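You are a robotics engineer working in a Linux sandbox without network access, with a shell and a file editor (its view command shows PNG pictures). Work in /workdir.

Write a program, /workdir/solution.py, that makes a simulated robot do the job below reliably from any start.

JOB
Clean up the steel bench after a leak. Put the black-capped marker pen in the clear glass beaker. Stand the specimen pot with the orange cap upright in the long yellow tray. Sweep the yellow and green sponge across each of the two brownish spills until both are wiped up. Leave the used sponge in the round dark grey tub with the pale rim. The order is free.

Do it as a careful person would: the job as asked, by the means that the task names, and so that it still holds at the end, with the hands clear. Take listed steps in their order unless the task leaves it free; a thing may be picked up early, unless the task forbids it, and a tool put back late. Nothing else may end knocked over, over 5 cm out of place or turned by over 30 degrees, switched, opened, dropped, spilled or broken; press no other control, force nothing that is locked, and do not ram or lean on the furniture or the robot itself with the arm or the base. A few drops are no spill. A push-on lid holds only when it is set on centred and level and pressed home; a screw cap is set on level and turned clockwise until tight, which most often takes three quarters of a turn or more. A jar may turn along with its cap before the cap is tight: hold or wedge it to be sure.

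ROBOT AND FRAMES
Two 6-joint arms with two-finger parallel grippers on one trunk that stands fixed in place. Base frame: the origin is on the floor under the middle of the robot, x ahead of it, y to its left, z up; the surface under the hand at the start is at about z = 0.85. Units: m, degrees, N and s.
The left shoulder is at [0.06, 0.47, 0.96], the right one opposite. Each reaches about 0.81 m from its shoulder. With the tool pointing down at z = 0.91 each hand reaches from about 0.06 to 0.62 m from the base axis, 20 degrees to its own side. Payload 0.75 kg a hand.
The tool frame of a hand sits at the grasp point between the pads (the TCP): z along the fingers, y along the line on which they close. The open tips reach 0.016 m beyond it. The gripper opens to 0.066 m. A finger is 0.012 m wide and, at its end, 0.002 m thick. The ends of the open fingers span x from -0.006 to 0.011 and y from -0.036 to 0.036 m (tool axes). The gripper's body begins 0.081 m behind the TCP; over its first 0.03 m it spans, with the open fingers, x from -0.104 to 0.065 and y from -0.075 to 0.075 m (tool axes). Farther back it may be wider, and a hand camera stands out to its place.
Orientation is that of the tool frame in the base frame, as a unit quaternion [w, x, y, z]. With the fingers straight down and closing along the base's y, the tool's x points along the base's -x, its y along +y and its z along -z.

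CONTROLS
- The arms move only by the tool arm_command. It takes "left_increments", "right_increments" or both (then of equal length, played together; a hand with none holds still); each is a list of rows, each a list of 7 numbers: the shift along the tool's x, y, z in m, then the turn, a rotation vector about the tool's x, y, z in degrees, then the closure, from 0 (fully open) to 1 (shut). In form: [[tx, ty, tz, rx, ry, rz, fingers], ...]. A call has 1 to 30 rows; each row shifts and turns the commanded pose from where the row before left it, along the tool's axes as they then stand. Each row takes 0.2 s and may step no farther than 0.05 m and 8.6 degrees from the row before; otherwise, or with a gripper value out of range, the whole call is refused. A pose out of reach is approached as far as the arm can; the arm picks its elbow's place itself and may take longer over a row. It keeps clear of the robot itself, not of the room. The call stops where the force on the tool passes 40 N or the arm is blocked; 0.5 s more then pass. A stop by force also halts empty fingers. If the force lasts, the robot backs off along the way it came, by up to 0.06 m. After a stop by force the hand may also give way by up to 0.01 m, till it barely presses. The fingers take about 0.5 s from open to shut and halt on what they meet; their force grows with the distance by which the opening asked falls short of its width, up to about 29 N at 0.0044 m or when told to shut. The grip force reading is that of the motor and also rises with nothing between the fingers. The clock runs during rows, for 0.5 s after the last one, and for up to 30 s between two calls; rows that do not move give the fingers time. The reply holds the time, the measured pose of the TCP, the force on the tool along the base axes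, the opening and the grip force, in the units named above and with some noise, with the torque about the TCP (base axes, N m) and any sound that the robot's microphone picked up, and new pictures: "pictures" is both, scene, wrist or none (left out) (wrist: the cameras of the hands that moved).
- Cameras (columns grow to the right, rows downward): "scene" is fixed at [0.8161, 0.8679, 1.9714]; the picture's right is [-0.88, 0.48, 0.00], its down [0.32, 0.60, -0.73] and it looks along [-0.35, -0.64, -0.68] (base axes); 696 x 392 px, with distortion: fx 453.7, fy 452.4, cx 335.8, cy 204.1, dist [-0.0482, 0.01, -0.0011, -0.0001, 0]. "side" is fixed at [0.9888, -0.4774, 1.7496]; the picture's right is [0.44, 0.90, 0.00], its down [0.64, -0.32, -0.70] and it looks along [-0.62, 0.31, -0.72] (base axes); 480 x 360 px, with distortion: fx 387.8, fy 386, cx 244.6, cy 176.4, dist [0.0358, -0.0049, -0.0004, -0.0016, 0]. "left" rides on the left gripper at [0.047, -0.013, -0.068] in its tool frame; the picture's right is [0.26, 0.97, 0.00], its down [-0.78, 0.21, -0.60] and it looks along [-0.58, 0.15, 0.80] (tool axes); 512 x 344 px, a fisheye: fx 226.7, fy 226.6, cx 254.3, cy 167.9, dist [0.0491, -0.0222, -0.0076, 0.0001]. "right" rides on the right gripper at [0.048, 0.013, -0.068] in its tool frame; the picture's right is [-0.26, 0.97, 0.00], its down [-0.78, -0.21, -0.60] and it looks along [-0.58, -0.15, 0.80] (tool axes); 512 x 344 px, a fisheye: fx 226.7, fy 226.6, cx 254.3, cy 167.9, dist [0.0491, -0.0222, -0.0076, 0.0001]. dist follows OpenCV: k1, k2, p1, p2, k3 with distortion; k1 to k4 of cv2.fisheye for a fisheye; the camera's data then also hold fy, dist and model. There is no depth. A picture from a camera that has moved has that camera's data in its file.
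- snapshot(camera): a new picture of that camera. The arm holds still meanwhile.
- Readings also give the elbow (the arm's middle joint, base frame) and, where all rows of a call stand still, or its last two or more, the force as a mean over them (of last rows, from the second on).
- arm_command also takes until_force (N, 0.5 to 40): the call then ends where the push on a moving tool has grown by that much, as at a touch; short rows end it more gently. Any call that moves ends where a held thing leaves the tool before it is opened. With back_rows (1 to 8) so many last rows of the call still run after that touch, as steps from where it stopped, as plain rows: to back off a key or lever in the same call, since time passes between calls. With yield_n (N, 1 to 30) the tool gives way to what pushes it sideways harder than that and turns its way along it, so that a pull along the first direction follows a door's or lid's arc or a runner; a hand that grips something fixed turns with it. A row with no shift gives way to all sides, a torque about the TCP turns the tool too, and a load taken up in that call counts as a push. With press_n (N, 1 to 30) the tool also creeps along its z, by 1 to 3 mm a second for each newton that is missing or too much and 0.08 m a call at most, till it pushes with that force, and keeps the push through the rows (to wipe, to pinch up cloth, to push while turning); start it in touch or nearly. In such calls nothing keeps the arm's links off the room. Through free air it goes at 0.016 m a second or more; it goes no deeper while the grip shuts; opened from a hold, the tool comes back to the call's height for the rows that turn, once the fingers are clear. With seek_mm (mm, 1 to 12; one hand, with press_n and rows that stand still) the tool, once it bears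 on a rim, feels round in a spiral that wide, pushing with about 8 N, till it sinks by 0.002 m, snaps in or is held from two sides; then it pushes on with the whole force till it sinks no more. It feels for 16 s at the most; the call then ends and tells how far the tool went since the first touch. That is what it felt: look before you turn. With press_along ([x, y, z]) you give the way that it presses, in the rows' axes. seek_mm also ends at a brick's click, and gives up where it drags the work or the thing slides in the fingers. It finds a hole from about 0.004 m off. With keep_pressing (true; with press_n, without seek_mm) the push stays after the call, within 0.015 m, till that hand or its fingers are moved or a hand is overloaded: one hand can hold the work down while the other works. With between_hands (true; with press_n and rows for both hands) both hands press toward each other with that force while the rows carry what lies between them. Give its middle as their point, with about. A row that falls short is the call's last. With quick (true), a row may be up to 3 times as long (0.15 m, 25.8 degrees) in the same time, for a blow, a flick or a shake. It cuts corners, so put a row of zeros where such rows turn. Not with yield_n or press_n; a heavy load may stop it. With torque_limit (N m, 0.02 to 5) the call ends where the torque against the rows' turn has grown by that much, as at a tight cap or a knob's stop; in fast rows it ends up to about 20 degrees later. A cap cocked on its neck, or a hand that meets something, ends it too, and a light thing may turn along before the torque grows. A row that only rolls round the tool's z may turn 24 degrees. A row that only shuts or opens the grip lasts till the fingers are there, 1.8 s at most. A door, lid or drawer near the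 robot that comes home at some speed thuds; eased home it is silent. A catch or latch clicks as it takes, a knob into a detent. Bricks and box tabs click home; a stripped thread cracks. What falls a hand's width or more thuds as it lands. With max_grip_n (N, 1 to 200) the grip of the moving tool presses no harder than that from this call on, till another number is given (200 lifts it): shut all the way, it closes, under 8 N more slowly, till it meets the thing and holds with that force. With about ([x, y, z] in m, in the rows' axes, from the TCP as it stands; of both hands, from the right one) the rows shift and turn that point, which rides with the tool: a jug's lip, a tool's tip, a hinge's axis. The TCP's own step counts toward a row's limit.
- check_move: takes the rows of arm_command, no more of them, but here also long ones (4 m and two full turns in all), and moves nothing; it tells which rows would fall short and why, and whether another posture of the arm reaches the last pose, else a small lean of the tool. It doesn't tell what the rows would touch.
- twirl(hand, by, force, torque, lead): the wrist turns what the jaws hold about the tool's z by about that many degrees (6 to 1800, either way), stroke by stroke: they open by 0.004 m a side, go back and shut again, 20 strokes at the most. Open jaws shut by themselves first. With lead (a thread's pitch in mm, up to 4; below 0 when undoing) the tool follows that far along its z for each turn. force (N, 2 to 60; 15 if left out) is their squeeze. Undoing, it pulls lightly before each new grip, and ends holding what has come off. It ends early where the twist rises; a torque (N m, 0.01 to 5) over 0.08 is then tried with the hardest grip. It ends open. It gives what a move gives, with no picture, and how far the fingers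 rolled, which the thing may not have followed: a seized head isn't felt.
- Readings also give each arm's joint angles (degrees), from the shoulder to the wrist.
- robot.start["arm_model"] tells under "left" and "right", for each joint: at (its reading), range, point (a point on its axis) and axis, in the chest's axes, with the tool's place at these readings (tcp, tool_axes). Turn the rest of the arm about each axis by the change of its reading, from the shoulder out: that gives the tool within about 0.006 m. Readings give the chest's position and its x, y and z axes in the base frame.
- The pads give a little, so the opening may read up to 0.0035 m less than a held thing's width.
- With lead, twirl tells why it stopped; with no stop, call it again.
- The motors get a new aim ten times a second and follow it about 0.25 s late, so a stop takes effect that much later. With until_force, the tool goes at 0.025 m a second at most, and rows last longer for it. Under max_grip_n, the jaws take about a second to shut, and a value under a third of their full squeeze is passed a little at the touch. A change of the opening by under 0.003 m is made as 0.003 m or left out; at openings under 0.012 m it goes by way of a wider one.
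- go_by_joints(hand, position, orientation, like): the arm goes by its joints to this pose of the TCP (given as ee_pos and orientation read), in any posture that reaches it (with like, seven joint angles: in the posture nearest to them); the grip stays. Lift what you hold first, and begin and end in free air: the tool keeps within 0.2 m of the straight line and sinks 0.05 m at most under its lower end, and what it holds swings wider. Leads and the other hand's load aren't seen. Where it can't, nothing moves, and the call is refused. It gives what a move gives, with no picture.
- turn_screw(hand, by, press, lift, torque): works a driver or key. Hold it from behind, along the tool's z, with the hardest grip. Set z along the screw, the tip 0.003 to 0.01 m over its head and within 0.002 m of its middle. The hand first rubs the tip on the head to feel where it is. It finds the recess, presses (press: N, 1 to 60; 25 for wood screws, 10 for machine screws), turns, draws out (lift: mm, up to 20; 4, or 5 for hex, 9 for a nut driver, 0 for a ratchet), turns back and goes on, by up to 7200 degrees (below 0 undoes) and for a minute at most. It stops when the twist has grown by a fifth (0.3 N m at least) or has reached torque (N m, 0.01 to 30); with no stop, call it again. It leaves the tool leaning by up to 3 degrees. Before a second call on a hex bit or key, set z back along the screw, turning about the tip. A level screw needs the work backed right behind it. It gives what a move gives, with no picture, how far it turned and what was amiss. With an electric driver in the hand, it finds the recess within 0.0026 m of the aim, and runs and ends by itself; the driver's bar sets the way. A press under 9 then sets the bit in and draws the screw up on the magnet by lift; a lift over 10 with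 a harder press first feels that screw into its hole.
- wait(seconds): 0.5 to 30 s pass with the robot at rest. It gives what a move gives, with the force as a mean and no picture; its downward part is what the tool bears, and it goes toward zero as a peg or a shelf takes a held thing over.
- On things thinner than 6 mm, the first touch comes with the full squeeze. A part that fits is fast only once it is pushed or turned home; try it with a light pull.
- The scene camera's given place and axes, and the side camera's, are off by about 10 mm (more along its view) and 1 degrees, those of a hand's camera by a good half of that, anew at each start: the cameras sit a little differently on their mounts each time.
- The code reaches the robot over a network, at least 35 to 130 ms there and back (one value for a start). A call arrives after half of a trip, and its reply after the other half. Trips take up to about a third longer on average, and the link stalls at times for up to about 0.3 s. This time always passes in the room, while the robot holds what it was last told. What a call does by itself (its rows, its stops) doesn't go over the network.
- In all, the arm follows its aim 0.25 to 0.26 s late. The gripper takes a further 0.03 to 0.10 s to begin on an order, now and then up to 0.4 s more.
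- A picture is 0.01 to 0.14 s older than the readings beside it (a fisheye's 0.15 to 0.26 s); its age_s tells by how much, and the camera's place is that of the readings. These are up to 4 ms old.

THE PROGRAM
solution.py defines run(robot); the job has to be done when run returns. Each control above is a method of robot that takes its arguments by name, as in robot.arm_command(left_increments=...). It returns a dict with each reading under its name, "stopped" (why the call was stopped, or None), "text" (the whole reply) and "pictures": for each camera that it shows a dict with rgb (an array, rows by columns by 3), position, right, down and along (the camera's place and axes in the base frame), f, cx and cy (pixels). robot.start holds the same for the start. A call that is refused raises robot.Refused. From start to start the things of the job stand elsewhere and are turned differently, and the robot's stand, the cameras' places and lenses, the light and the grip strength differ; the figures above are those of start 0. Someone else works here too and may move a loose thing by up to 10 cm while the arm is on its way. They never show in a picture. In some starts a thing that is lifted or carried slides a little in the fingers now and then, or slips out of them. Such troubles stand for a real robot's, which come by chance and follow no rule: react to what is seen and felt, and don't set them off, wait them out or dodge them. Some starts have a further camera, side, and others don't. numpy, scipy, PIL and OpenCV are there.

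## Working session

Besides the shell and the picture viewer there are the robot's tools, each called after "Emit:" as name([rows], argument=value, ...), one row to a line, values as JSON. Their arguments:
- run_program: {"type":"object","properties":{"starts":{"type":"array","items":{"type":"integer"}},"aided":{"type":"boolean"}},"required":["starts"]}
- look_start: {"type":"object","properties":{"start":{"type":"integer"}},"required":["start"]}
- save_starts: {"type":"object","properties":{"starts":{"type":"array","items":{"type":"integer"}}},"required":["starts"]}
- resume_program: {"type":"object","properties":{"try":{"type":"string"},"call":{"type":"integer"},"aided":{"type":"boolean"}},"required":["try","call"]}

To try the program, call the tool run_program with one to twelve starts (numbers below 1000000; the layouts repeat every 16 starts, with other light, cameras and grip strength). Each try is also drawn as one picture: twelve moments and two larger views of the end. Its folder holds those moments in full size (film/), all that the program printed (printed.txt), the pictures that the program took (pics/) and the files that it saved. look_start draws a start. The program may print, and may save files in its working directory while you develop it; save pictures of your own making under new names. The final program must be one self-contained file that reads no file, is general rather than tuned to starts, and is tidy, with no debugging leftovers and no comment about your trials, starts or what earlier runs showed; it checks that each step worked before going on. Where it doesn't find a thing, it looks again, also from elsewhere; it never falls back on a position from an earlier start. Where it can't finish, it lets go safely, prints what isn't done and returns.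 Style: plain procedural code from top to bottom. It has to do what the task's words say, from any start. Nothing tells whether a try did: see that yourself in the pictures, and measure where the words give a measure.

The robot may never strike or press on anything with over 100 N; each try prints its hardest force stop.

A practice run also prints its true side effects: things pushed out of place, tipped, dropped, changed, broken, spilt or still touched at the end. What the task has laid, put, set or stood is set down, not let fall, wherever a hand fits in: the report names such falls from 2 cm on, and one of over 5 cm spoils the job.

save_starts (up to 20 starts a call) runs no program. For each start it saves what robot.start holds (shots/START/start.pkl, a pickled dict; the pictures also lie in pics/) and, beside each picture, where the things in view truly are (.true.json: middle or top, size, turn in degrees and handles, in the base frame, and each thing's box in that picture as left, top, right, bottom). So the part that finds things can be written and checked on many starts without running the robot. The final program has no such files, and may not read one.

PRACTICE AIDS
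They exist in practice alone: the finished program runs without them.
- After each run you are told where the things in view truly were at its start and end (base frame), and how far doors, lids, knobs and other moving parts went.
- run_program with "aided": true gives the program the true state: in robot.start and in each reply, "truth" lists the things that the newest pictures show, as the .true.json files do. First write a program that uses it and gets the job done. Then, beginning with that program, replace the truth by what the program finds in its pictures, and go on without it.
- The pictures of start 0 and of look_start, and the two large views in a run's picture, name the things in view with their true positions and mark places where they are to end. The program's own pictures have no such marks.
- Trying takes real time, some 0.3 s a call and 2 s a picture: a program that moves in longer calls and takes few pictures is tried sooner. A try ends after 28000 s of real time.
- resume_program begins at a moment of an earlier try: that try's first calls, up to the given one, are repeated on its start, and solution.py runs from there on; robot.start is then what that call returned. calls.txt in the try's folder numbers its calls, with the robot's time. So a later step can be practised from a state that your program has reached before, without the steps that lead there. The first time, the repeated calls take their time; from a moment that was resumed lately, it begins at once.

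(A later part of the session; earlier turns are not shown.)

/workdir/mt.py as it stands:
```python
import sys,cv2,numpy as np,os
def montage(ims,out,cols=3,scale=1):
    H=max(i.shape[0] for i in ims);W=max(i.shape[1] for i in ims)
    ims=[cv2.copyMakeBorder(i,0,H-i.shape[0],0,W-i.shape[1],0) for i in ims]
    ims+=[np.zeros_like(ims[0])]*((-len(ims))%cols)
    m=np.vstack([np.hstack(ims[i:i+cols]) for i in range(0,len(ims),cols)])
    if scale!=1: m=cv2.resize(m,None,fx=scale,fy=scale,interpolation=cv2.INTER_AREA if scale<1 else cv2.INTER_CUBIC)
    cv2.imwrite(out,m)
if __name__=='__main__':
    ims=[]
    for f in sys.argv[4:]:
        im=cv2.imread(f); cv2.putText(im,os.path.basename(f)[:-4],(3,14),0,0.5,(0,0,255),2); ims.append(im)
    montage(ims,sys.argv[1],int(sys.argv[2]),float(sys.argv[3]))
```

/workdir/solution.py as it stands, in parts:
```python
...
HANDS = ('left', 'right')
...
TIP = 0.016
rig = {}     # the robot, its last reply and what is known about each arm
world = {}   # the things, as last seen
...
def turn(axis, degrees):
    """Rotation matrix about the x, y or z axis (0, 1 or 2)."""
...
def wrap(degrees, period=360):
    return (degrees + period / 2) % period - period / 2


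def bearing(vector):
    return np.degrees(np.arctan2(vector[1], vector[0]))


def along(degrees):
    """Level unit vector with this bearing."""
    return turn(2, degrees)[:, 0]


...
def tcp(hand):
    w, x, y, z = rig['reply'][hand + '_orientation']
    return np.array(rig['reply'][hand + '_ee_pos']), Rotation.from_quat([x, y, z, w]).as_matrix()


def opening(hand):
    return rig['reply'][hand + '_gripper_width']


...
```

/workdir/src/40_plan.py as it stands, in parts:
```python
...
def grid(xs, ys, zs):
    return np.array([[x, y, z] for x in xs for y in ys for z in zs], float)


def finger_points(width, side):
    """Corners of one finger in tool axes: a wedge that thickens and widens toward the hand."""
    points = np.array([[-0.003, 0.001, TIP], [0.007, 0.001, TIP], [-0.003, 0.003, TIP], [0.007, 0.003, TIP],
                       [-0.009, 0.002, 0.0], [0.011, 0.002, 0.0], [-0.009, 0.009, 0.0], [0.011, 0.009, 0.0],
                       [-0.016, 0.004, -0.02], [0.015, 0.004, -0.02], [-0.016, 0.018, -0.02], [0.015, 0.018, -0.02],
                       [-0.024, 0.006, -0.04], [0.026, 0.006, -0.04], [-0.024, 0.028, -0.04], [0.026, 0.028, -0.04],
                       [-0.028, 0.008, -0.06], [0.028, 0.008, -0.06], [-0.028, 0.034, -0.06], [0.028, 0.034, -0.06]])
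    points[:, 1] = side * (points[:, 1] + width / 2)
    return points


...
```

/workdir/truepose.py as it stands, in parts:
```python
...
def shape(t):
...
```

```bash
cd /workdir; cat > src/50_camera.py <<'E'
# ---------------------------------------------------------------- cameras

def unit(v):
    return v / np.linalg.norm(v, axis=-1, keepdims=True)


def project(pic, points):
    c = (points - pic['at']) @ pic['axes']
    off = np.hypot(c[..., 0], c[..., 1]) + 1e-9
    radius = np.interp(np.arctan2(off, c[..., 2]), pic['angles'], pic['radii'], right=9.0)
    return c[..., :2] * (radius / off)[..., None] * pic['focal'] + pic['middle']


def sample(image, pixels, outside=0):
    pixels = pixels.astype(np.float32)
    return cv2.remap(image, pixels[..., 0], pixels[..., 1], cv2.INTER_LINEAR, borderValue=outside)


def silhouette(points, eye):
    """The corners of a convex body's outline, in order, as seen from the eye."""
    d = unit(points - eye)
    z = unit(d.mean(0))
    x = unit(np.cross(z, [0.31, 0.83, 0.46]))
    flat = np.column_stack([d @ x, d @ np.cross(z, x)]) / np.maximum(d @ z, 0.02)[:, None]
    return points[cv2.convexHull(flat.astype(np.float32), returnPoints=False).ravel()]


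def covered(pic, points, margin=2):
    """The pixels that a convex body covers."""
    corners = (silhouette(points, pic['at']) - pic['at']) @ pic['axes']
    planes = np.cross(corners, np.roll(corners, -1, 0)).astype(np.float32)
    inside = (pic['rays'] @ planes.T > 0).all(-1)
    return cv2.dilate(inside.astype(np.uint8), np.ones((2 * margin + 1,) * 2, np.uint8)) > 0


def read_picture(raw):
    """A camera's geometry, with its picture white-balanced."""
    u, _, v = np.linalg.svd(np.column_stack([raw['right'], raw['down'], raw['along']]))
    k = raw.get('dist', np.zeros(5))
    fisheye = raw.get('model') == 'fisheye'
    angles = np.linspace(0, 1.3 if fisheye else 1.05, 500)
    t = angles if fisheye else np.tan(angles)
    radii = t * np.polyval([k[3], k[2], k[1], k[0], 1] if fisheye else [k[4], k[1], k[0], 1], t * t)
    focal, middle = np.array([raw['f'], raw.get('fy', raw['f'])]), np.array([raw['cx'], raw['cy']])
    rgb = np.asarray(raw['rgb'], np.float32)
    flat = (np.stack(np.meshgrid(np.arange(rgb.shape[1]), np.arange(rgb.shape[0])), -1) - middle) / focal
    off = np.linalg.norm(flat, axis=-1) + 1e-9
    angle = np.interp(off, radii, angles)
    rays = np.dstack([flat * (np.sin(angle) / off)[..., None], np.cos(angle)]).astype(np.float32)
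    high, low = rgb.max(-1), rgb.min(-1)
    grey = (high > 90) & (high < 240) & (low > 0.8 * high)
    if grey.sum() > 500:
        cast = np.median(rgb[grey] / rgb[grey].mean(-1, keepdims=True), 0)
        rgb = np.minimum(rgb / cast, 255 / cast.max())
    return {'at': np.array(raw['position'], float), 'axes': u @ v, 'angles': angles, 'radii': radii, 'focal': focal,
            'middle': middle, 'rays': rays, 'rgb': cv2.GaussianBlur(rgb, (0, 0), 0.7),
            'hidden': (off > 1.11) & fisheye, 'hand': None}


def attach_to_hand(pic, hand):
    """Correct a hand camera's place by its measured mount, and mask the fingers."""
    place, axes = tcp(hand)
    shift, twist = rig[hand]['mount']
    pic.update(hand=hand, at=pic['at'] + axes @ shift, axes=axes @ twist @ axes.T @ pic['axes'])
    for side in (-1, 1):
        points = place + finger_points(opening(hand), side) @ axes.T
        pic['hidden'] = pic['hidden'] | covered(pic, points[:12]) | covered(pic, points[8:], 4)
    return pic


def snapshot(camera):
    rig['reply'] = rig['robot'].wait(seconds=0.5)
    return read_picture(rig['robot'].snapshot(camera=camera)['pictures'][camera])


def look(camera):
    pic = snapshot(camera)
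    return attach_to_hand(pic, camera) if camera in HANDS else pic


# ---------------------------------------------------------------- fitting outlines

def outline_of(*bodies, count=80):
    """For convex bodies: a function that gives points and tangents along their outline from an eye."""
    def outline(eye):
        points, tangents = [], []
        for body in bodies:
            corners = silhouette(body, eye)
            sides = np.roll(corners, -1, 0) - corners
            rays = unit(corners - eye)
            ends = np.r_[0, np.cumsum(np.linalg.norm(np.roll(rays, -1, 0) - rays, axis=1) + 1e-9)]
            n = count // len(bodies)
            at = np.interp((np.arange(n) + 0.5) / n * ends[-1], ends, np.arange(len(ends)))
            i = at.astype(int)
            points.append(corners[i] + (at - i)[:, None] * sides[i])
            tangents.append(unit(sides[i]))
        return np.vstack(points), np.vstack(tangents)
    return outline


def fit_outline(pic, score, outline, centre, axes, spread, reaches=(12, 7, 4, 2), contrast=0.25, line=False):
    """Move a body until its outline lies where the score drops (or, with line, peaks).

    The spread tells how far it is expected to shift (m) and to turn (degrees) about each base axis. Returns its
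    pose, the share of the outline that is in view, and the share of that which the picture bears out.
    """
    hidden = pic['hidden'].astype(np.float32)
    spread = np.r_[spread[:3], np.radians(spread[3:])]
    change = np.zeros(6)

    def placed(x, points):
        return centre + x[:3] + points @ (Rotation.from_rotvec(x[3:]).as_matrix() @ axes).T

    for span in reaches:
        now = Rotation.from_rotvec(change[3:]).as_matrix() @ axes
        points, tangents = outline((pic['at'] - centre - change[:3]) @ now)
        pixels = project(pic, placed(change, points))
        ahead = project(pic, placed(change, points + 1e-4 * tangents)) - pixels
        normals = unit(ahead[:, ::-1] * [1, -1] + 1e-12)
        steps = np.arange(-span - 2, span + 2.1, 0.5)
        track = pixels[:, None] + steps[:, None] * normals[:, None]
        profile, blocked = sample(score, track), sample(hidden, track, 1) > 0
        if line:
            edge = profile[:, 4:-4]
        else:
            edge = (profile[:, :-8] + profile[:, 2:-6] - profile[:, 6:-2] - profile[:, 8:]) / 2
        blocked = blocked[:, :-8] | blocked[:, 4:-4] | blocked[:, 8:]
        edge = np.where(blocked, 0, edge)
        best = (edge * (1 - 0.3 * (steps[4:-4] / span) ** 2)).argmax(1)
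        in_view = ~blocked[:, 2 * span]
        found = edge[np.arange(len(best)), best] > contrast
        edges = pixels + steps[4:-4][best, None] * normals
        if found.sum() < 6:
            return {'centre': centre, 'axes': axes, 'in_view': in_view.mean(), 'support': 0.0}

        def misses(x):
            return ((project(pic, placed(x, points)) - edges) * normals).sum(1)

        def residuals(x):
            miss = misses(x)[found]
            soft = max(0.7, span / 3)
            return np.r_[np.sign(miss) * np.sqrt(np.log1p((miss / soft) ** 2)), x / spread]

        change = least_squares(residuals, change, x_scale=spread, method='lm', max_nfev=70).x
    good = found & in_view & (np.abs(misses(change)) < 1.5)
    return {'centre': centre + change[:3], 'axes': Rotation.from_rotvec(change[3:]).as_matrix() @ axes,
            'in_view': in_view.mean(), 'support': good.sum() / max(in_view.sum(), 1)}


def fingertip_outline(width):
    """Points and tangents along the edges by which the hand's camera sees the two fingertips."""
    points, tangents = [], []
    for side in (-1, 1):
        corners = np.array([[0.0145, 0.0181, -0.0218], [0.0065, 0.003, TIP], [0.0065, 0.001, TIP],
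                            [-0.0033, 0.001, TIP], [-0.0269, 0.0072, -0.0518]]) + [0.001, width / 2, 0]
        corners[:, 1] *= side
        for i, shares in ((0, np.linspace(0, 0.93, 16)), (2, np.linspace(0.15, 0.85, 8)), (3, np.linspace(0.05, 1, 20))):
            edge = corners[i + 1] - corners[i]
            points += [corners[i] + t * edge for t in shares]
            tangents += [unit(-side * edge)] * len(shares)
    return np.array(points), np.array(tangents)


def measure_mount(hand, pics):
    """Find from the open fingers how the hand's camera really sits. The last picture is of the present pose."""
    place, axes = tcp(hand)
    pic = dict(pics[-1], at=(pics[-1]['at'] - place) @ axes, axes=axes.T @ pics[-1]['axes'])
    brightest = np.max([p['rgb'].max(-1) for p in pics], 0)
    dark = np.clip((140 - brightest) / 60, 0, 1)
    points, tangents = fingertip_outline(opening(hand))
    fits = [fit_outline(pic, dark, lambda eye: (points - pic['at'], tangents), pic['at'] + [dx, 0, dz], np.eye(3),
                        [0.01, 0.01, 0.015, 0.5, 0.5, 0.5], (30, 20, 12, 6, 3, 2))
            for dx in (-0.005, 0.005) for dz in (-0.008, 0.008)]
    fit = max(fits, key=lambda f: f['support'])
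    if fit['support'] > 0.6:
        rig[hand]['mount'] = (pic['at'] - fit['centre']) @ fit['axes'], fit['axes'].T
    return fit['support']
E
cat > src/60_find.py <<'E'
# ---------------------------------------------------------------- finding the things

def ring(radius, zs=(0.0,), count=40):
    a = np.linspace(0, 2 * np.pi, count, endpoint=False)
    return np.vstack([np.column_stack([radius * np.cos(a), radius * np.sin(a), np.full(count, z)]) for z in zs])


def rounded_box(length, width, zs, radius):
    corners = grid([radius - length / 2, length / 2 - radius], [radius - width / 2, width / 2 - radius], [0.0])
    return np.vstack([ring(radius, zs, 16) + corner for corner in corners])


def rod(radius, xs):
    return ring(radius, xs, 20)[:, [2, 0, 1]]


# Each thing's own frame has its origin at this height when it rests on the bench, and x along its length.
HEIGHT = {'sponge': 0.882, 'pot': 0.9145, 'pen': 0.859, 'beaker': 0.945, 'tray': 0.892, 'tub': 0.99, 'rack': 0.9}
SPONGE_PAD = rounded_box(0.09, 0.06, (-0.007, 0.0), 0.007)
SPONGE = rounded_box(0.09, 0.06, (-0.032, 0.0), 0.007)
POT_CAP = ring(0.021, (-0.0065, 0.0065))
POT_BODY = ring(0.017, (-0.0645, -0.0065), 16)
PEN_CAP, PEN_BARREL, PEN_PLUG = rod(0.009, (0.022, 0.0675)), rod(0.008, (-0.06, 0.022)), rod(0.007, (-0.0675, -0.061))
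BEAKER_RIM = ring(0.0345)
TRAY = grid([-0.12, 0.12], [-0.028, 0.028], [-0.042, 0.0])
TUB_RIM, TUB_MOUTH = ring(0.106), ring(0.076)
RACK = grid([-0.08, 0.08], [-0.042, 0.042], [-0.05, 0.0])


def ramp(value, low, high):
    return np.clip((value - low) / (high - low), 0, 1)


def colour_score(pic, colour):
    """From 0 to 1: how much each pixel looks like this colour."""
    if colour not in pic:
        hue, saturation, value = cv2.split(cv2.cvtColor(pic['rgb'], cv2.COLOR_RGB2HSV))
        red, green, blue = cv2.split(pic['rgb'])
        if colour == 'green':
            score = ramp(np.minimum(green - red, 1.5 * (green - blue)) / (green + 20), 0.04, 0.26)
        elif colour == 'orange':
            score = ramp(saturation, 0.15, 0.55) * ramp(np.abs(wrap(hue - 18)), 22, 15) * ramp(value, 70, 130)
        elif colour == 'yellow':
            score = ramp(saturation, 0.25, 0.7) * ramp(np.abs(hue - 46), 18, 11) * ramp(value, 25, 50)
        elif colour == 'blue':
            score = ramp(saturation, 0.25, 0.6) * ramp(np.abs(hue - 217), 20, 12)
        elif colour == 'tan':
            score = ramp(saturation, 0.06, 0.3) * ramp(np.abs(hue - 36), 32, 22) * ramp(value, 80, 120)
        else:
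            size = 9 if colour == 'line' else 61
            around = cv2.morphologyEx(value, cv2.MORPH_CLOSE, np.ones((size, size), np.uint8))
            shade = 1 - value / (around + 5)
            score = ramp(shade, 0.04, 0.4) if colour == 'line' else ramp(shade, 0.3, 0.7)
        pic[colour] = score.astype(np.float32)
    return pic[colour]


CELL = 0.002
MAP_XY = np.stack(np.meshgrid(np.arange(0.1, 0.8, CELL), np.arange(-0.85, 0.85, CELL)), -1)


def top_view(pic, score, height):
    """The score laid onto the level plane at this height, and where that plane is in view."""
    if height not in pic:
        points = np.dstack([MAP_XY, np.full(MAP_XY.shape[:2], height)])
        pixels = project(pic, points)
        steep = pic['at'][2] - height > 0.3 * np.linalg.norm(MAP_XY - pic['at'][:2], axis=-1)
        pic[height] = pixels, steep & (sample(pic['hidden'].astype(np.float32), pixels, 1) == 0)
    pixels, in_view = pic[height]
    return sample(score, pixels) * in_view, in_view


def patches(mask, smallest, largest):
    """Connected patches of a top view with an area (m2) in this range: their points, middle and long direction."""
    count, labels, stats, _ = cv2.connectedComponentsWithStats(mask.astype(np.uint8))
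    found = []
    for i in sorted(range(1, count), key=lambda i: -stats[i, 4]):
        if smallest < stats[i, 4] * CELL ** 2 < largest:
            points = MAP_XY[labels == i]
            middle, size, angle = cv2.minAreaRect(points.astype(np.float32))
            found.append({'points': points, 'middle': np.array(middle), 'yaw': angle + 90 * (size[1] > size[0]),
                          'length': max(size), 'width': min(size)})
    return found[:8]


def fit_resting(pic, name, score, outline, middle, yaw, **options):
    """Fit a thing that rests on the bench. Height and tilt give a little, since the camera's pose is not exact."""
    centre = np.array([middle[0], middle[1], HEIGHT[name]])
    give = 0.004 + 0.03 * np.linalg.norm((centre - pic['at'])[:2]) if pic['hand'] else 0.002
    tilt = 1.5 if pic['hand'] else 0.3
    fit = fit_outline(pic, score, outline, centre, turn(2, yaw), [0.04, 0.04, give, tilt, tilt, 25], **options)
    fit['yaw'] = bearing(fit['axes'][:, 0])
    if abs(fit['centre'][2] - centre[2]) > 0.016 + 3 * give or fit['axes'][2, 2] < np.cos(np.radians(11)):
        fit['support'] = 0.0
    return fit


def mean_inside(pic, image, fit, points):
    """Mean of an image over points of a fitted thing, as far as they are in view."""
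    pixels = project(pic, fit['centre'] + points @ fit['axes'].T)[None]
    in_view = sample(pic['hidden'].astype(np.float32), pixels, 1) == 0
    return sample(image, pixels)[in_view].mean() if in_view.any() else np.nan


def coloured_candidates(pic, name, colour, body, areas):
    """Fits of a one-coloured body, begun at each patch of its colour and at the place where it last was."""
    score = colour_score(pic, colour)
    mask = cv2.morphologyEx(np.uint8(top_view(pic, score, HEIGHT[name] + body[:, 2].mean())[0] > 0.55),
                            cv2.MORPH_CLOSE, np.ones((3, 3), np.uint8))
    seeds = [(p['middle'], p['yaw']) for p in patches(mask, *areas)]
    if name in world:
        seeds.append((world[name]['centre'], world[name]['yaw']))
    spans = (25, 14, 8, 4, 2) if pic['hand'] else (6, 4, 2)
    fits = [fit_resting(pic, name, score, outline_of(body), middle, yaw, reaches=spans) for middle, yaw in seeds]
    inner = body.mean(0) + 0.6 * (body - body.mean(0))
    return [f for f in fits if mean_inside(pic, score, f, inner) > 0.55]


def pen_candidates(pic):
    """The pen is a black cap in line with a white barrel and a black plug."""
    dark = colour_score(pic, 'dark')
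    seeds = []
    for p in patches(top_view(pic, dark, HEIGHT['pen'])[0] > 0.5, 0.00035, 0.0026):
        if 0.028 < p['length'] < 0.09 and p['width'] < 0.045:
            seeds += [(p['middle'] - 0.045 * along(yaw)[:2], yaw) for yaw in (p['yaw'], p['yaw'] + 180)]
    if 'pen' in world:
        seeds.append((world['pen']['centre'], world['pen']['yaw']))
    spans = (16, 10, 6, 3, 2) if pic['hand'] else (5, 3, 2)
    fits = [fit_resting(pic, 'pen', dark, outline_of(PEN_CAP, PEN_PLUG), middle, yaw, reaches=spans, contrast=0.15)
            for middle, yaw in seeds]
    return [f for f in fits if looks_like_pen(pic, f)]


def looks_like_pen(pic, fit):
    light = pic['rgb'].min(-1)
    cap, barrel, plug = (mean_inside(pic, light, fit, grid(np.linspace(a, b, 8), [-0.003, 0.003], [0.002]))
                         for a, b in ((0.03, 0.06), (-0.05, 0.01), (-0.067, -0.064)))
    return barrel > 110 and cap < 0.5 * barrel and not plug > 0.8 * barrel


def beaker_candidates(pic):
    """Of the glass only the rim shows well: a thin dark ring with nothing coloured or black inside it."""
    line = colour_score(pic, 'line') * ramp(pic['rgb'].max(-1), 20, 50)
    view, in_view = top_view(pic, line, HEIGHT['beaker'])
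    radius = np.linalg.norm(np.mgrid[-26:27, -26:27], axis=0) * CELL
    on, off = np.float32(np.abs(radius - 0.0345) < 0.002), np.float32(np.abs(np.abs(radius - 0.0345) - 0.008) < 0.003)
    match = cv2.filter2D(view, -1, on / on.sum() - off / off.sum())
    seeds = []
    for _ in range(4):
        peak = np.unravel_index(match.argmax(), match.shape)
        seeds.append(MAP_XY[peak])
        match[np.linalg.norm(MAP_XY - seeds[-1], axis=-1) < 0.025] = -1
    if 'beaker' in world:
        seeds.append(world['beaker']['centre'])
    fits = [fit_resting(pic, 'beaker', line, outline_of(BEAKER_RIM), middle, 0, reaches=(7, 4, 2), line=True)
            for middle in seeds]
    plain = np.float32(pic['rgb'].min(-1) > np.maximum(0.85 * pic['rgb'].max(-1), 70))
    for fit in fits:
        fit['plain'] = mean_inside(pic, plain, fit, np.vstack([ring(0.012), ring(0.024)]))
        fit['stray'] = mean_inside(pic, line, fit, np.vstack([ring(0.028), ring(0.041)]))
        fit['line'] = mean_inside(pic, line, fit, BEAKER_RIM)
    return fits


def tub_candidates(pic):
    """The tub is a wide dark mouth inside a pale ring."""
    dark = np.float32(ramp(pic['rgb'].max(-1), 150, 70))
    mask = cv2.morphologyEx(np.uint8(top_view(pic, dark, HEIGHT['tub'])[0] > 0.5), cv2.MORPH_OPEN, np.ones((7, 7), np.uint8))
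    seeds = [p['middle'] for p in patches(mask, 0.005, 0.025)] + ([world['tub']['centre']] if 'tub' in world else [])
    spans = (40, 20, 10, 5, 3) if pic['hand'] else (8, 4, 2)
    fits = [fit_resting(pic, 'tub', dark, outline_of(TUB_MOUTH), middle, 0, reaches=spans) for middle in seeds]
    return [f for f in fits if mean_inside(pic, dark, f, ring(0.092)) < 0.3 and mean_inside(pic, dark, f, ring(0.06)) > 0.7]


def candidates(pic, name):
    if name == 'sponge':
        return coloured_candidates(pic, name, 'green', SPONGE_PAD, (0.0015, 0.012))
    if name == 'pot':
        return coloured_candidates(pic, name, 'orange', POT_CAP, (0.0006, 0.006))
    if name == 'tray':
        return coloured_candidates(pic, name, 'yellow', TRAY, (0.006, 0.05))
    if name == 'rack':
        return coloured_candidates(pic, name, 'blue', RACK, (0.005, 0.035))
    return {'pen': pen_candidates, 'beaker': beaker_candidates, 'tub': tub_candidates}[name](pic)
E
python3 - <<'E'
import re
s=open('/workdir/src/40_plan.py').read()
a=s.index("    points = np.array([[-0.003, 0.001, TIP]"); b=s.index("    points[:, 1] = side")
s=s[:a]+'''    sections = ((TIP, -0.0023, 0.0075, 0.001, 0.003), (-0.004, -0.0093, 0.0117, 0.003, 0.011),
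                (-0.026, -0.017, 0.0165, 0.005, 0.02), (-0.04, -0.022, 0.029, 0.006, 0.026),
                (-0.065, -0.031, 0.029, 0.008, 0.034))
    points = np.vstack([grid([x0, x1], [inner, outer], [z]) for z, x0, x1, inner, outer in sections])
'''+s[b:]
open('/workdir/src/40_plan.py','w').write(s)
E
cat > build.sh <<'E'
#!/bin/bash
cd /workdir; python3 - "$@" <<'P'
import glob,sys
parts=[open(f).read().strip('\n') for f in sorted(glob.glob('src/*.py'))]
open('lib.py','w').write('\n\n\n'.join(parts)+'\n')
open('solution.py','w').write('\n\n\n'.join(parts+[open(f).read().strip('\n') for f in sys.argv[1:]])+'\n')
P
E
chmod +x build.sh; ./build.sh
cat > ev.py <<'E'
import pickle,glob,numpy as np,cv2,sys,time
import lib as S
from mt import montage
np.set_printoptions(linewidth=200,suppress=True,precision=3)
NAMES={'sponge':'sponge','pot':'specimen pot','pen':'marker pen','beaker':'lab beaker','tray':'drip tray','tub':'waste tub'}
def truth_xy(T,n):
    if n=='rack': return np.array(T['specimen pot']['centre'][:2])+[0.28,0.30]
    t=T[NAMES[n]]; return np.array((t.get('centre') or t['top'])[:2])
def load(f,verbose=False):
    st,log,T=pickle.load(open(f,'rb')); out=[]
    for h in S.HANDS:
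        S.rig[h]={'mount':(np.zeros(3),np.eye(3))}
        rs=[r for r in log if r['hand']==h][:2]; S.rig['reply']=rs[-1]
        sup=S.measure_mount(h,[S.read_picture(st['pictures'][h])]+[S.read_picture(r['pictures'][h]) for r in rs])
        if verbose: print(f,h,'mount',sup,S.rig[h]['mount'][0]*1e3,np.degrees(S.Rotation.from_matrix(S.rig[h]['mount'][1]).as_rotvec()))
    T=dict(T)
    for i,r in enumerate(log):
        h=r['hand']; S.rig['reply']=r; p=S.read_picture(r['pictures'][h])
        if h in S.HANDS: S.attach_to_hand(p,h); p['tcp']=S.tcp(h)
        Ti=dict(T)
        for t in r['truth']:
            if t['name'] in('marker pen','sponge','lab beaker'): Ti[t['name']]=t
        p['tag']=f"{f.split('/')[1][4:]} {i} {r['tag']}"; p['T']=Ti; out.append(p)
    return out
BODY={'sponge':[S.SPONGE_PAD],'pot':[S.POT_CAP],'pen':[S.PEN_CAP,S.PEN_PLUG],'beaker':[S.BEAKER_RIM],'tray':[S.TRAY],'tub':[S.TUB_MOUTH],'rack':[S.RACK]}
def draw(p,fits,scale=1):
    im=p['rgb'][:,:,::-1].clip(0,255).astype(np.uint8).copy()
    im=cv2.resize(im,None,fx=scale,fy=scale,interpolation=cv2.INTER_CUBIC)
    for c in cv2.findContours(cv2.resize(p['hidden'].astype(np.uint8),None,fx=scale,fy=scale),cv2.RETR_LIST,cv2.CHAIN_APPROX_NONE)[0]: cv2.drawContours(im,[c],0,(255,255,0),1)
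    for n,f in fits:
        pts,_=S.outline_of(*BODY[n])((p['at']-f['centre'])@f['axes']); u=(S.project(p,f['centre']+pts@f['axes'].T)+.5)*scale-.5
        for a in u: cv2.circle(im,tuple(a.round().astype(int)),0,(255,0,255),-1 if scale<1.4 else 2)
        cv2.putText(im,f"{n[:3]}{f['support']:.2f}",tuple(u.mean(0).astype(int)),0,0.4,(0,0,255),1)
    cv2.putText(im,p.get('tag',''),(3,14),0,0.5,(0,0,255),2)
    return im
FILES=sorted(glob.glob('runs/00[45]_*/log.pkl'))
E
python3 - <<'E'
from ev import *
for f in FILES[1:]: load(f,True)
P=load(FILES[0],True); ims=[]
for i in(2,5,6,9,11,14,18,24,25):
    p=P[i]; t=time.time(); fits=[]
    for n in BODY:
        c=[f for f in S.candidates(p,n) if f['support']>0.3]
        if c: fits.append((n,max(c,key=lambda f:f['support']*f['in_view'])))
    print(i,time.time()-t); ims.append(draw(p,fits,1.2)[:413,:615])
montage(ims,'v/a.png',3)
E
```

```text
runs/005_start1/log.pkl left mount 1.0 [ 0.064  1.656 -2.347] [ 0.198  0.022 -0.426]
runs/005_start1/log.pkl right mount 1.0 [ 0.041 -3.649 -4.062] [-0.528  0.15   0.737]
runs/005_start10/log.pkl left mount 0.9886363636363636 [-0.433  0.24   5.013] [-0.425 -0.35  -0.283]
runs/005_start10/log.pkl right mount 1.0 [ 4.215  3.426 -3.816] [ 0.209  0.134 -0.068]
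runs/005_start13/log.pkl left mount 0.9772727272727273 [ 2.075  1.102 -1.603] [-0.403 -0.013  0.366]
runs/005_start13/log.pkl right mount 0.9772727272727273 [  2.238  -0.441 -13.517] [ 0.025  0.193 -0.243]
runs/005_start18/log.pkl left mount 0.9886363636363636 [ 0.439  2.102 -1.656] [-0.634 -0.33  -0.158]
runs/005_start18/log.pkl right mount 0.9886363636363636 [-3.584  2.657 -2.045] [-0.496 -0.284  0.122]
runs/005_start6/log.pkl left mount 0.9425287356321839 [ 2.743 -1.974  6.579] [-0.068 -0.124 -0.374]
runs/005_start6/log.pkl right mount 1.0 [ 8.637 -2.446 -8.631] [-0.064  0.31   0.313]
runs/004_start4/log.pkl left mount 1.0 [ 4.548 -0.356 -8.474] [ 0.285 -0.499 -0.358]
runs/004_start4/log.pkl right mount 0.9886363636363636 [-3.654  2.855  2.538] [-0.618 -0.159  0.32 ]
2 0.6840083599090576
5 0.9645318984985352
6 1.4387977123260498
9 0.6499135494232178
11 1.2452924251556396
14 0.9335143566131592
18 0.7860522270202637
24 0.8437440395355225
25 1.00152587890625
```

View /workdir/v/a.png

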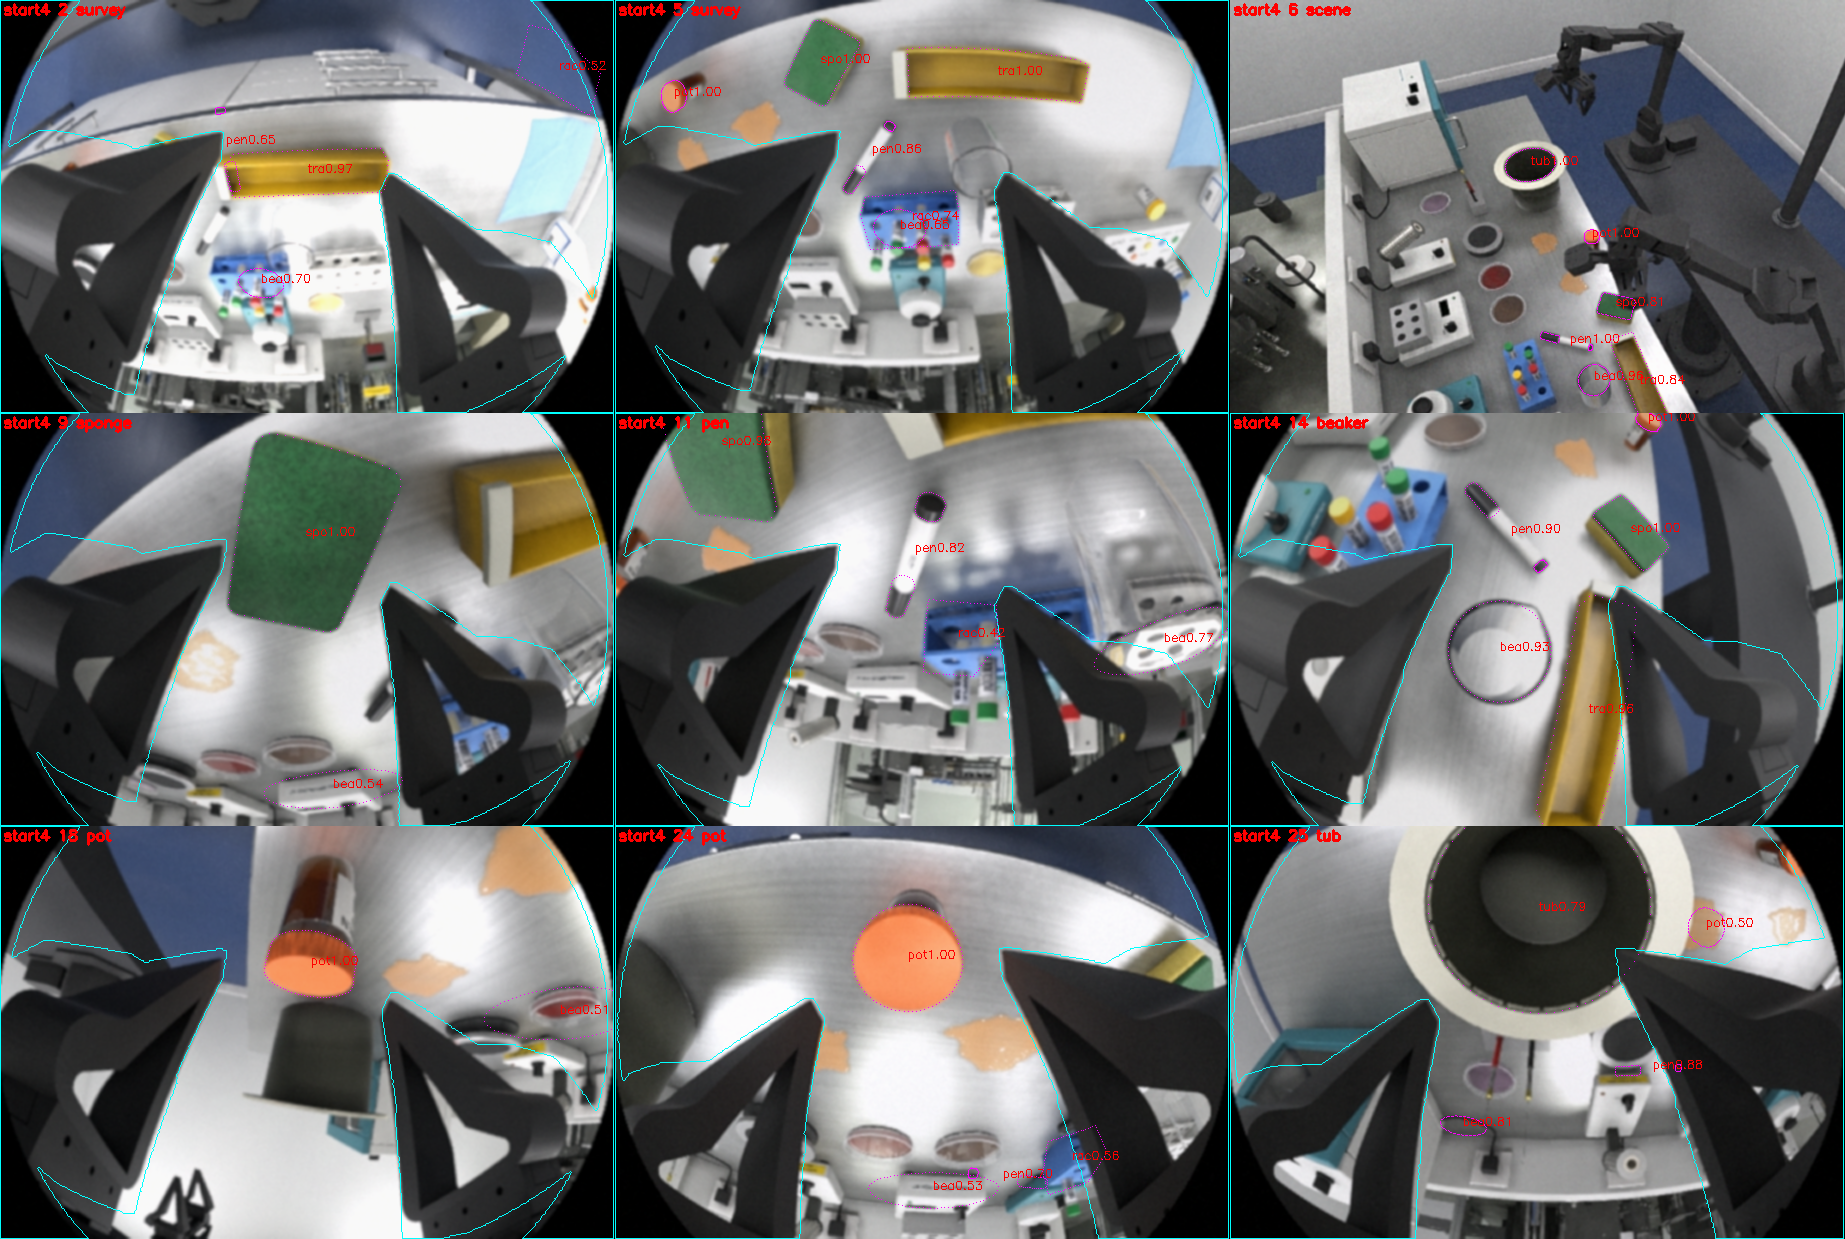

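```bash
cd /workdir; ls; ls src runs; cat build.sh; cat src/10_head.py src/20_geometry.py src/30_motion.py
```

```text
build.sh
collect.py
dump.py
ev.py
fing.pkl
fing.py
geo.py
kin.py
lib.py
mont.py
mt.py
pics
runs
shots
solution.py
src
start0
truepose.py
v
runs:
002_start0
003_start1
003_start2
003_start3
004_start4
005_start1
005_start10
005_start13
005_start18
005_start6

src:
10_head.py
20_geometry.py
30_motion.py
40_plan.py
50_camera.py
60_find.py
#!/bin/bash
cd /workdir; python3 - "$@" <<'P'
import glob,sys
parts=[open(f).read().strip('\n') for f in sorted(glob.glob('src/*.py'))]
open('lib.py','w').write('\n\n\n'.join(parts)+'\n')
open('solution.py','w').write('\n\n\n'.join(parts+[open(f).read().strip('\n') for f in sys.argv[1:]])+'\n')
P
"""Clean up the bench: pen into the beaker, pot into the tray, wipe the spills, sponge into the tub."""
import cv2
import numpy as np
from scipy.optimize import least_squares
from scipy.spatial.transform import Rotation

BENCH = 0.85
UP = np.array([0.0, 0.0, 1.0])
HANDS = ('left', 'right')

# The arms. Joints: waist, shoulder, elbow, forearm roll, wrist pitch, wrist roll.
SHOULDER = {'left': np.array([0.06, 0.47, 0.96]), 'right': np.array([0.06, -0.47, 0.96])}
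UPPER_ARM, FOREARM, WRIST_TO_TCP, ELBOW_OFFSET = 0.3059, 0.300, 0.1997, 11.31
JOINT_LOW = np.array([-110.0, -70.0, 26.0, -170.0, 14.0, -168.0])
JOINT_HIGH = np.array([110.0, 66.0, 150.0, 170.0, 126.0, 168.0])
OPEN = 0.066
TIP = 0.016

rig = {}     # the robot, its last reply and what is known about each arm
world = {}   # the things, as last seen


# ---------------------------------------------------------------- geometry

def turn(axis, degrees):
    """Rotation matrix about the x, y or z axis (0, 1 or 2)."""
    c, s = np.cos(np.radians(degrees)), np.sin(np.radians(degrees))
    i, j = (axis + 1) % 3, (axis + 2) % 3
    m = np.eye(3)
    m[i, i], m[i, j], m[j, i], m[j, j] = c, -s, s, c
    return m


def wrap(degrees, period=360):
    return (degrees + period / 2) % period - period / 2


def bearing(vector):
    return np.degrees(np.arctan2(vector[1], vector[0]))


def along(degrees):
    """Level unit vector with this bearing."""
    return turn(2, degrees)[:, 0]


def tool_axes(heading, lean):
    """Fingers closing level, across the heading, and leaning that way from straight down."""
    return turn(2, heading) @ turn(1, 180 - lean)


def heading_and_lean(axes):
    heading = bearing(axes[:, 1]) - 90
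    return wrap(heading), np.degrees(np.arctan2(axes[:, 2] @ along(heading), -axes[2, 2]))


def arm_pose(hand, q):
    """Place and axes of the TCP at these joint angles, then the elbow's and the wrist's places."""
    axes = turn(2, q[0]) @ turn(1, q[1])
    elbow = SHOULDER[hand] + UPPER_ARM * (axes @ turn(1, ELBOW_OFFSET))[:, 2]
    axes = axes @ turn(1, q[2])
    wrist = elbow + FOREARM * axes[:, 2]
    axes = axes @ turn(2, q[3]) @ turn(1, q[4]) @ turn(2, q[5])
    return wrist + WRIST_TO_TCP * axes[:, 2], axes, elbow, wrist


def arm_joints(hand, place, axes):
    """Joint angles for a pose of the TCP; a straight arm where it is too far."""
    d = place - WRIST_TO_TCP * axes[:, 2] - SHOULDER[hand]
    cosine = np.clip((d @ d - UPPER_ARM ** 2 - FOREARM ** 2) / (2 * UPPER_ARM * FOREARM), -1, 1)
    bend = np.arccos(cosine)
    rise = np.arctan2(np.hypot(d[0], d[1]), d[2]) - np.arctan2(FOREARM * np.sin(bend), UPPER_ARM + FOREARM * cosine)
    q = [bearing(d), np.degrees(rise) - ELBOW_OFFSET, np.degrees(bend) + ELBOW_OFFSET]
    w = (turn(2, q[0]) @ turn(1, q[1] + q[2])).T @ axes
    return np.array(q + [bearing(w[:, 2]), np.degrees(np.arccos(np.clip(w[2, 2], -1, 1))), bearing([-w[2, 0], w[2, 1]])])


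def joint_room(q):
    """Degrees left to the nearest end of the range that is used."""
    return min((q - JOINT_LOW).min(), (JOINT_HIGH - q).min())


def straight(start, end):
    """Poses on the straight way from one pose to another, without the first."""
    twist = Rotation.from_matrix(start[1].T @ end[1]).as_rotvec()
    count = int(max(np.linalg.norm(end[0] - start[0]) / 0.02, np.degrees(np.linalg.norm(twist)) / 5)) + 1
    return [(start[0] + t * (end[0] - start[0]), start[1] @ Rotation.from_rotvec(t * twist).as_matrix())
            for t in np.linspace(0, 1, count + 1)[1:]]


def to_polar(hand, pose):
    """A pose as reach, bearing, height, heading from that bearing, and lean."""
    d = pose[0] - SHOULDER[hand]
    heading, lean = heading_and_lean(pose[1])
    return np.array([np.hypot(d[0], d[1]), bearing(d), pose[0][2], wrap(heading - bearing(d)), lean])


def from_polar(hand, polar):
    place = SHOULDER[hand] + polar[0] * along(polar[1])
    place[2] = polar[2]
    return place, tool_axes(polar[1] + polar[3], polar[4])


def swing(hand, corners):
    """Poses on the way round the shoulder through these polar corners, without the first."""
    poses = []
    for a, b in zip(corners, corners[1:]):
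        d = b - a
        count = int(max(np.hypot(d[0], d[2]) / 0.025, abs(d[1]) * max(a[0], b[0]) / 1.5,
                        np.hypot(d[1] + d[3], d[4]) / 6)) + 1
        poses += [from_polar(hand, a + t * d) for t in np.linspace(0, 1, count + 1)[1:]]
    return poses
# ---------------------------------------------------------------- moving the arms

def tcp(hand):
    w, x, y, z = rig['reply'][hand + '_orientation']
    return np.array(rig['reply'][hand + '_ee_pos']), Rotation.from_quat([x, y, z, w]).as_matrix()


def opening(hand):
    return rig['reply'][hand + '_gripper_width']


def lag_range(hand, q):
    """How far each joint's command leads it (degrees) when it turns backward and forward against its friction."""
    place, _, _, wrist = arm_pose(hand, q)
    reach = np.linalg.norm(((place + wrist) / 2 - SHOULDER[hand])[:2])
    return np.array([-0.15, -4.5 * reach, -0.8, -0.2, -0.7, -0.1]), np.array([0.15, 0.3, 0.1, 0.2, -0.3, 0.1])


def follow(hand, poses, **options):
    """Run through the poses with the joints' friction allowed for. Returns why the arm stopped early, or None."""
    arm = rig[hand]
    while poses:
        q = first = arm_joints(hand, *tcp(hand))
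        lag = arm['lag']
        sent = arm_pose(hand, q + lag)[:2]
        rows = []
        while poses and len(rows) <= 24:
            goal = arm_joints(hand, *poses[0])
            poses = poses[1:]
            lag = np.clip(lag + 10 * (goal - q), *lag_range(hand, goal))
            q = goal
            place, axes = arm_pose(hand, q + lag)[:2]
            shift = place - sent[0]
            twist = Rotation.from_matrix(sent[1].T @ axes).as_rotvec()
            parts = int(max(np.linalg.norm(shift) / 0.045, np.degrees(np.linalg.norm(twist)) / 8)) + 1
            for k in range(parts):
                now = sent[1] @ Rotation.from_rotvec(twist * k / parts).as_matrix()
                rows.append([*(now.T @ shift / parts).tolist(), *np.degrees(twist / parts).tolist(), arm['closure']])
            sent = place, axes
        rig['reply'] = rig['robot'].arm_command(**{hand + '_increments': rows}, pictures='none', **options)
        reached = arm_joints(hand, *tcp(hand))
        if rig['reply']['stopped']:
            arm['lag'] = np.clip(arm['lag'] + 10 * (reached - first), *lag_range(hand, reached))
            return rig['reply']['stopped']
        arm['lag'] = np.clip(q + lag - reached, *lag_range(hand, reached))
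    return None


def reach(hand, pose, within=0.003, **options):
    """Go straight to a pose and correct until the reading is that near to it."""
    for _ in range(5):
        stopped = follow(hand, straight(tcp(hand), pose), **options)
        if stopped or np.linalg.norm(tcp(hand)[0] - pose[0]) < within:
            return stopped
    return None


def set_fingers(hand, width, force=200):
    """Open or shut the fingers to a width, pressing no harder than the force. Returns the opening."""
    arm = rig[hand]
    arm['closure'] = float(1 - width / OPEN)
    rows = [[0.0] * 6 + [arm['closure']]] * 3
    rig['reply'] = rig['robot'].arm_command(**{hand + '_increments': rows}, max_grip_n=force, pictures='none')
    return opening(hand)
```

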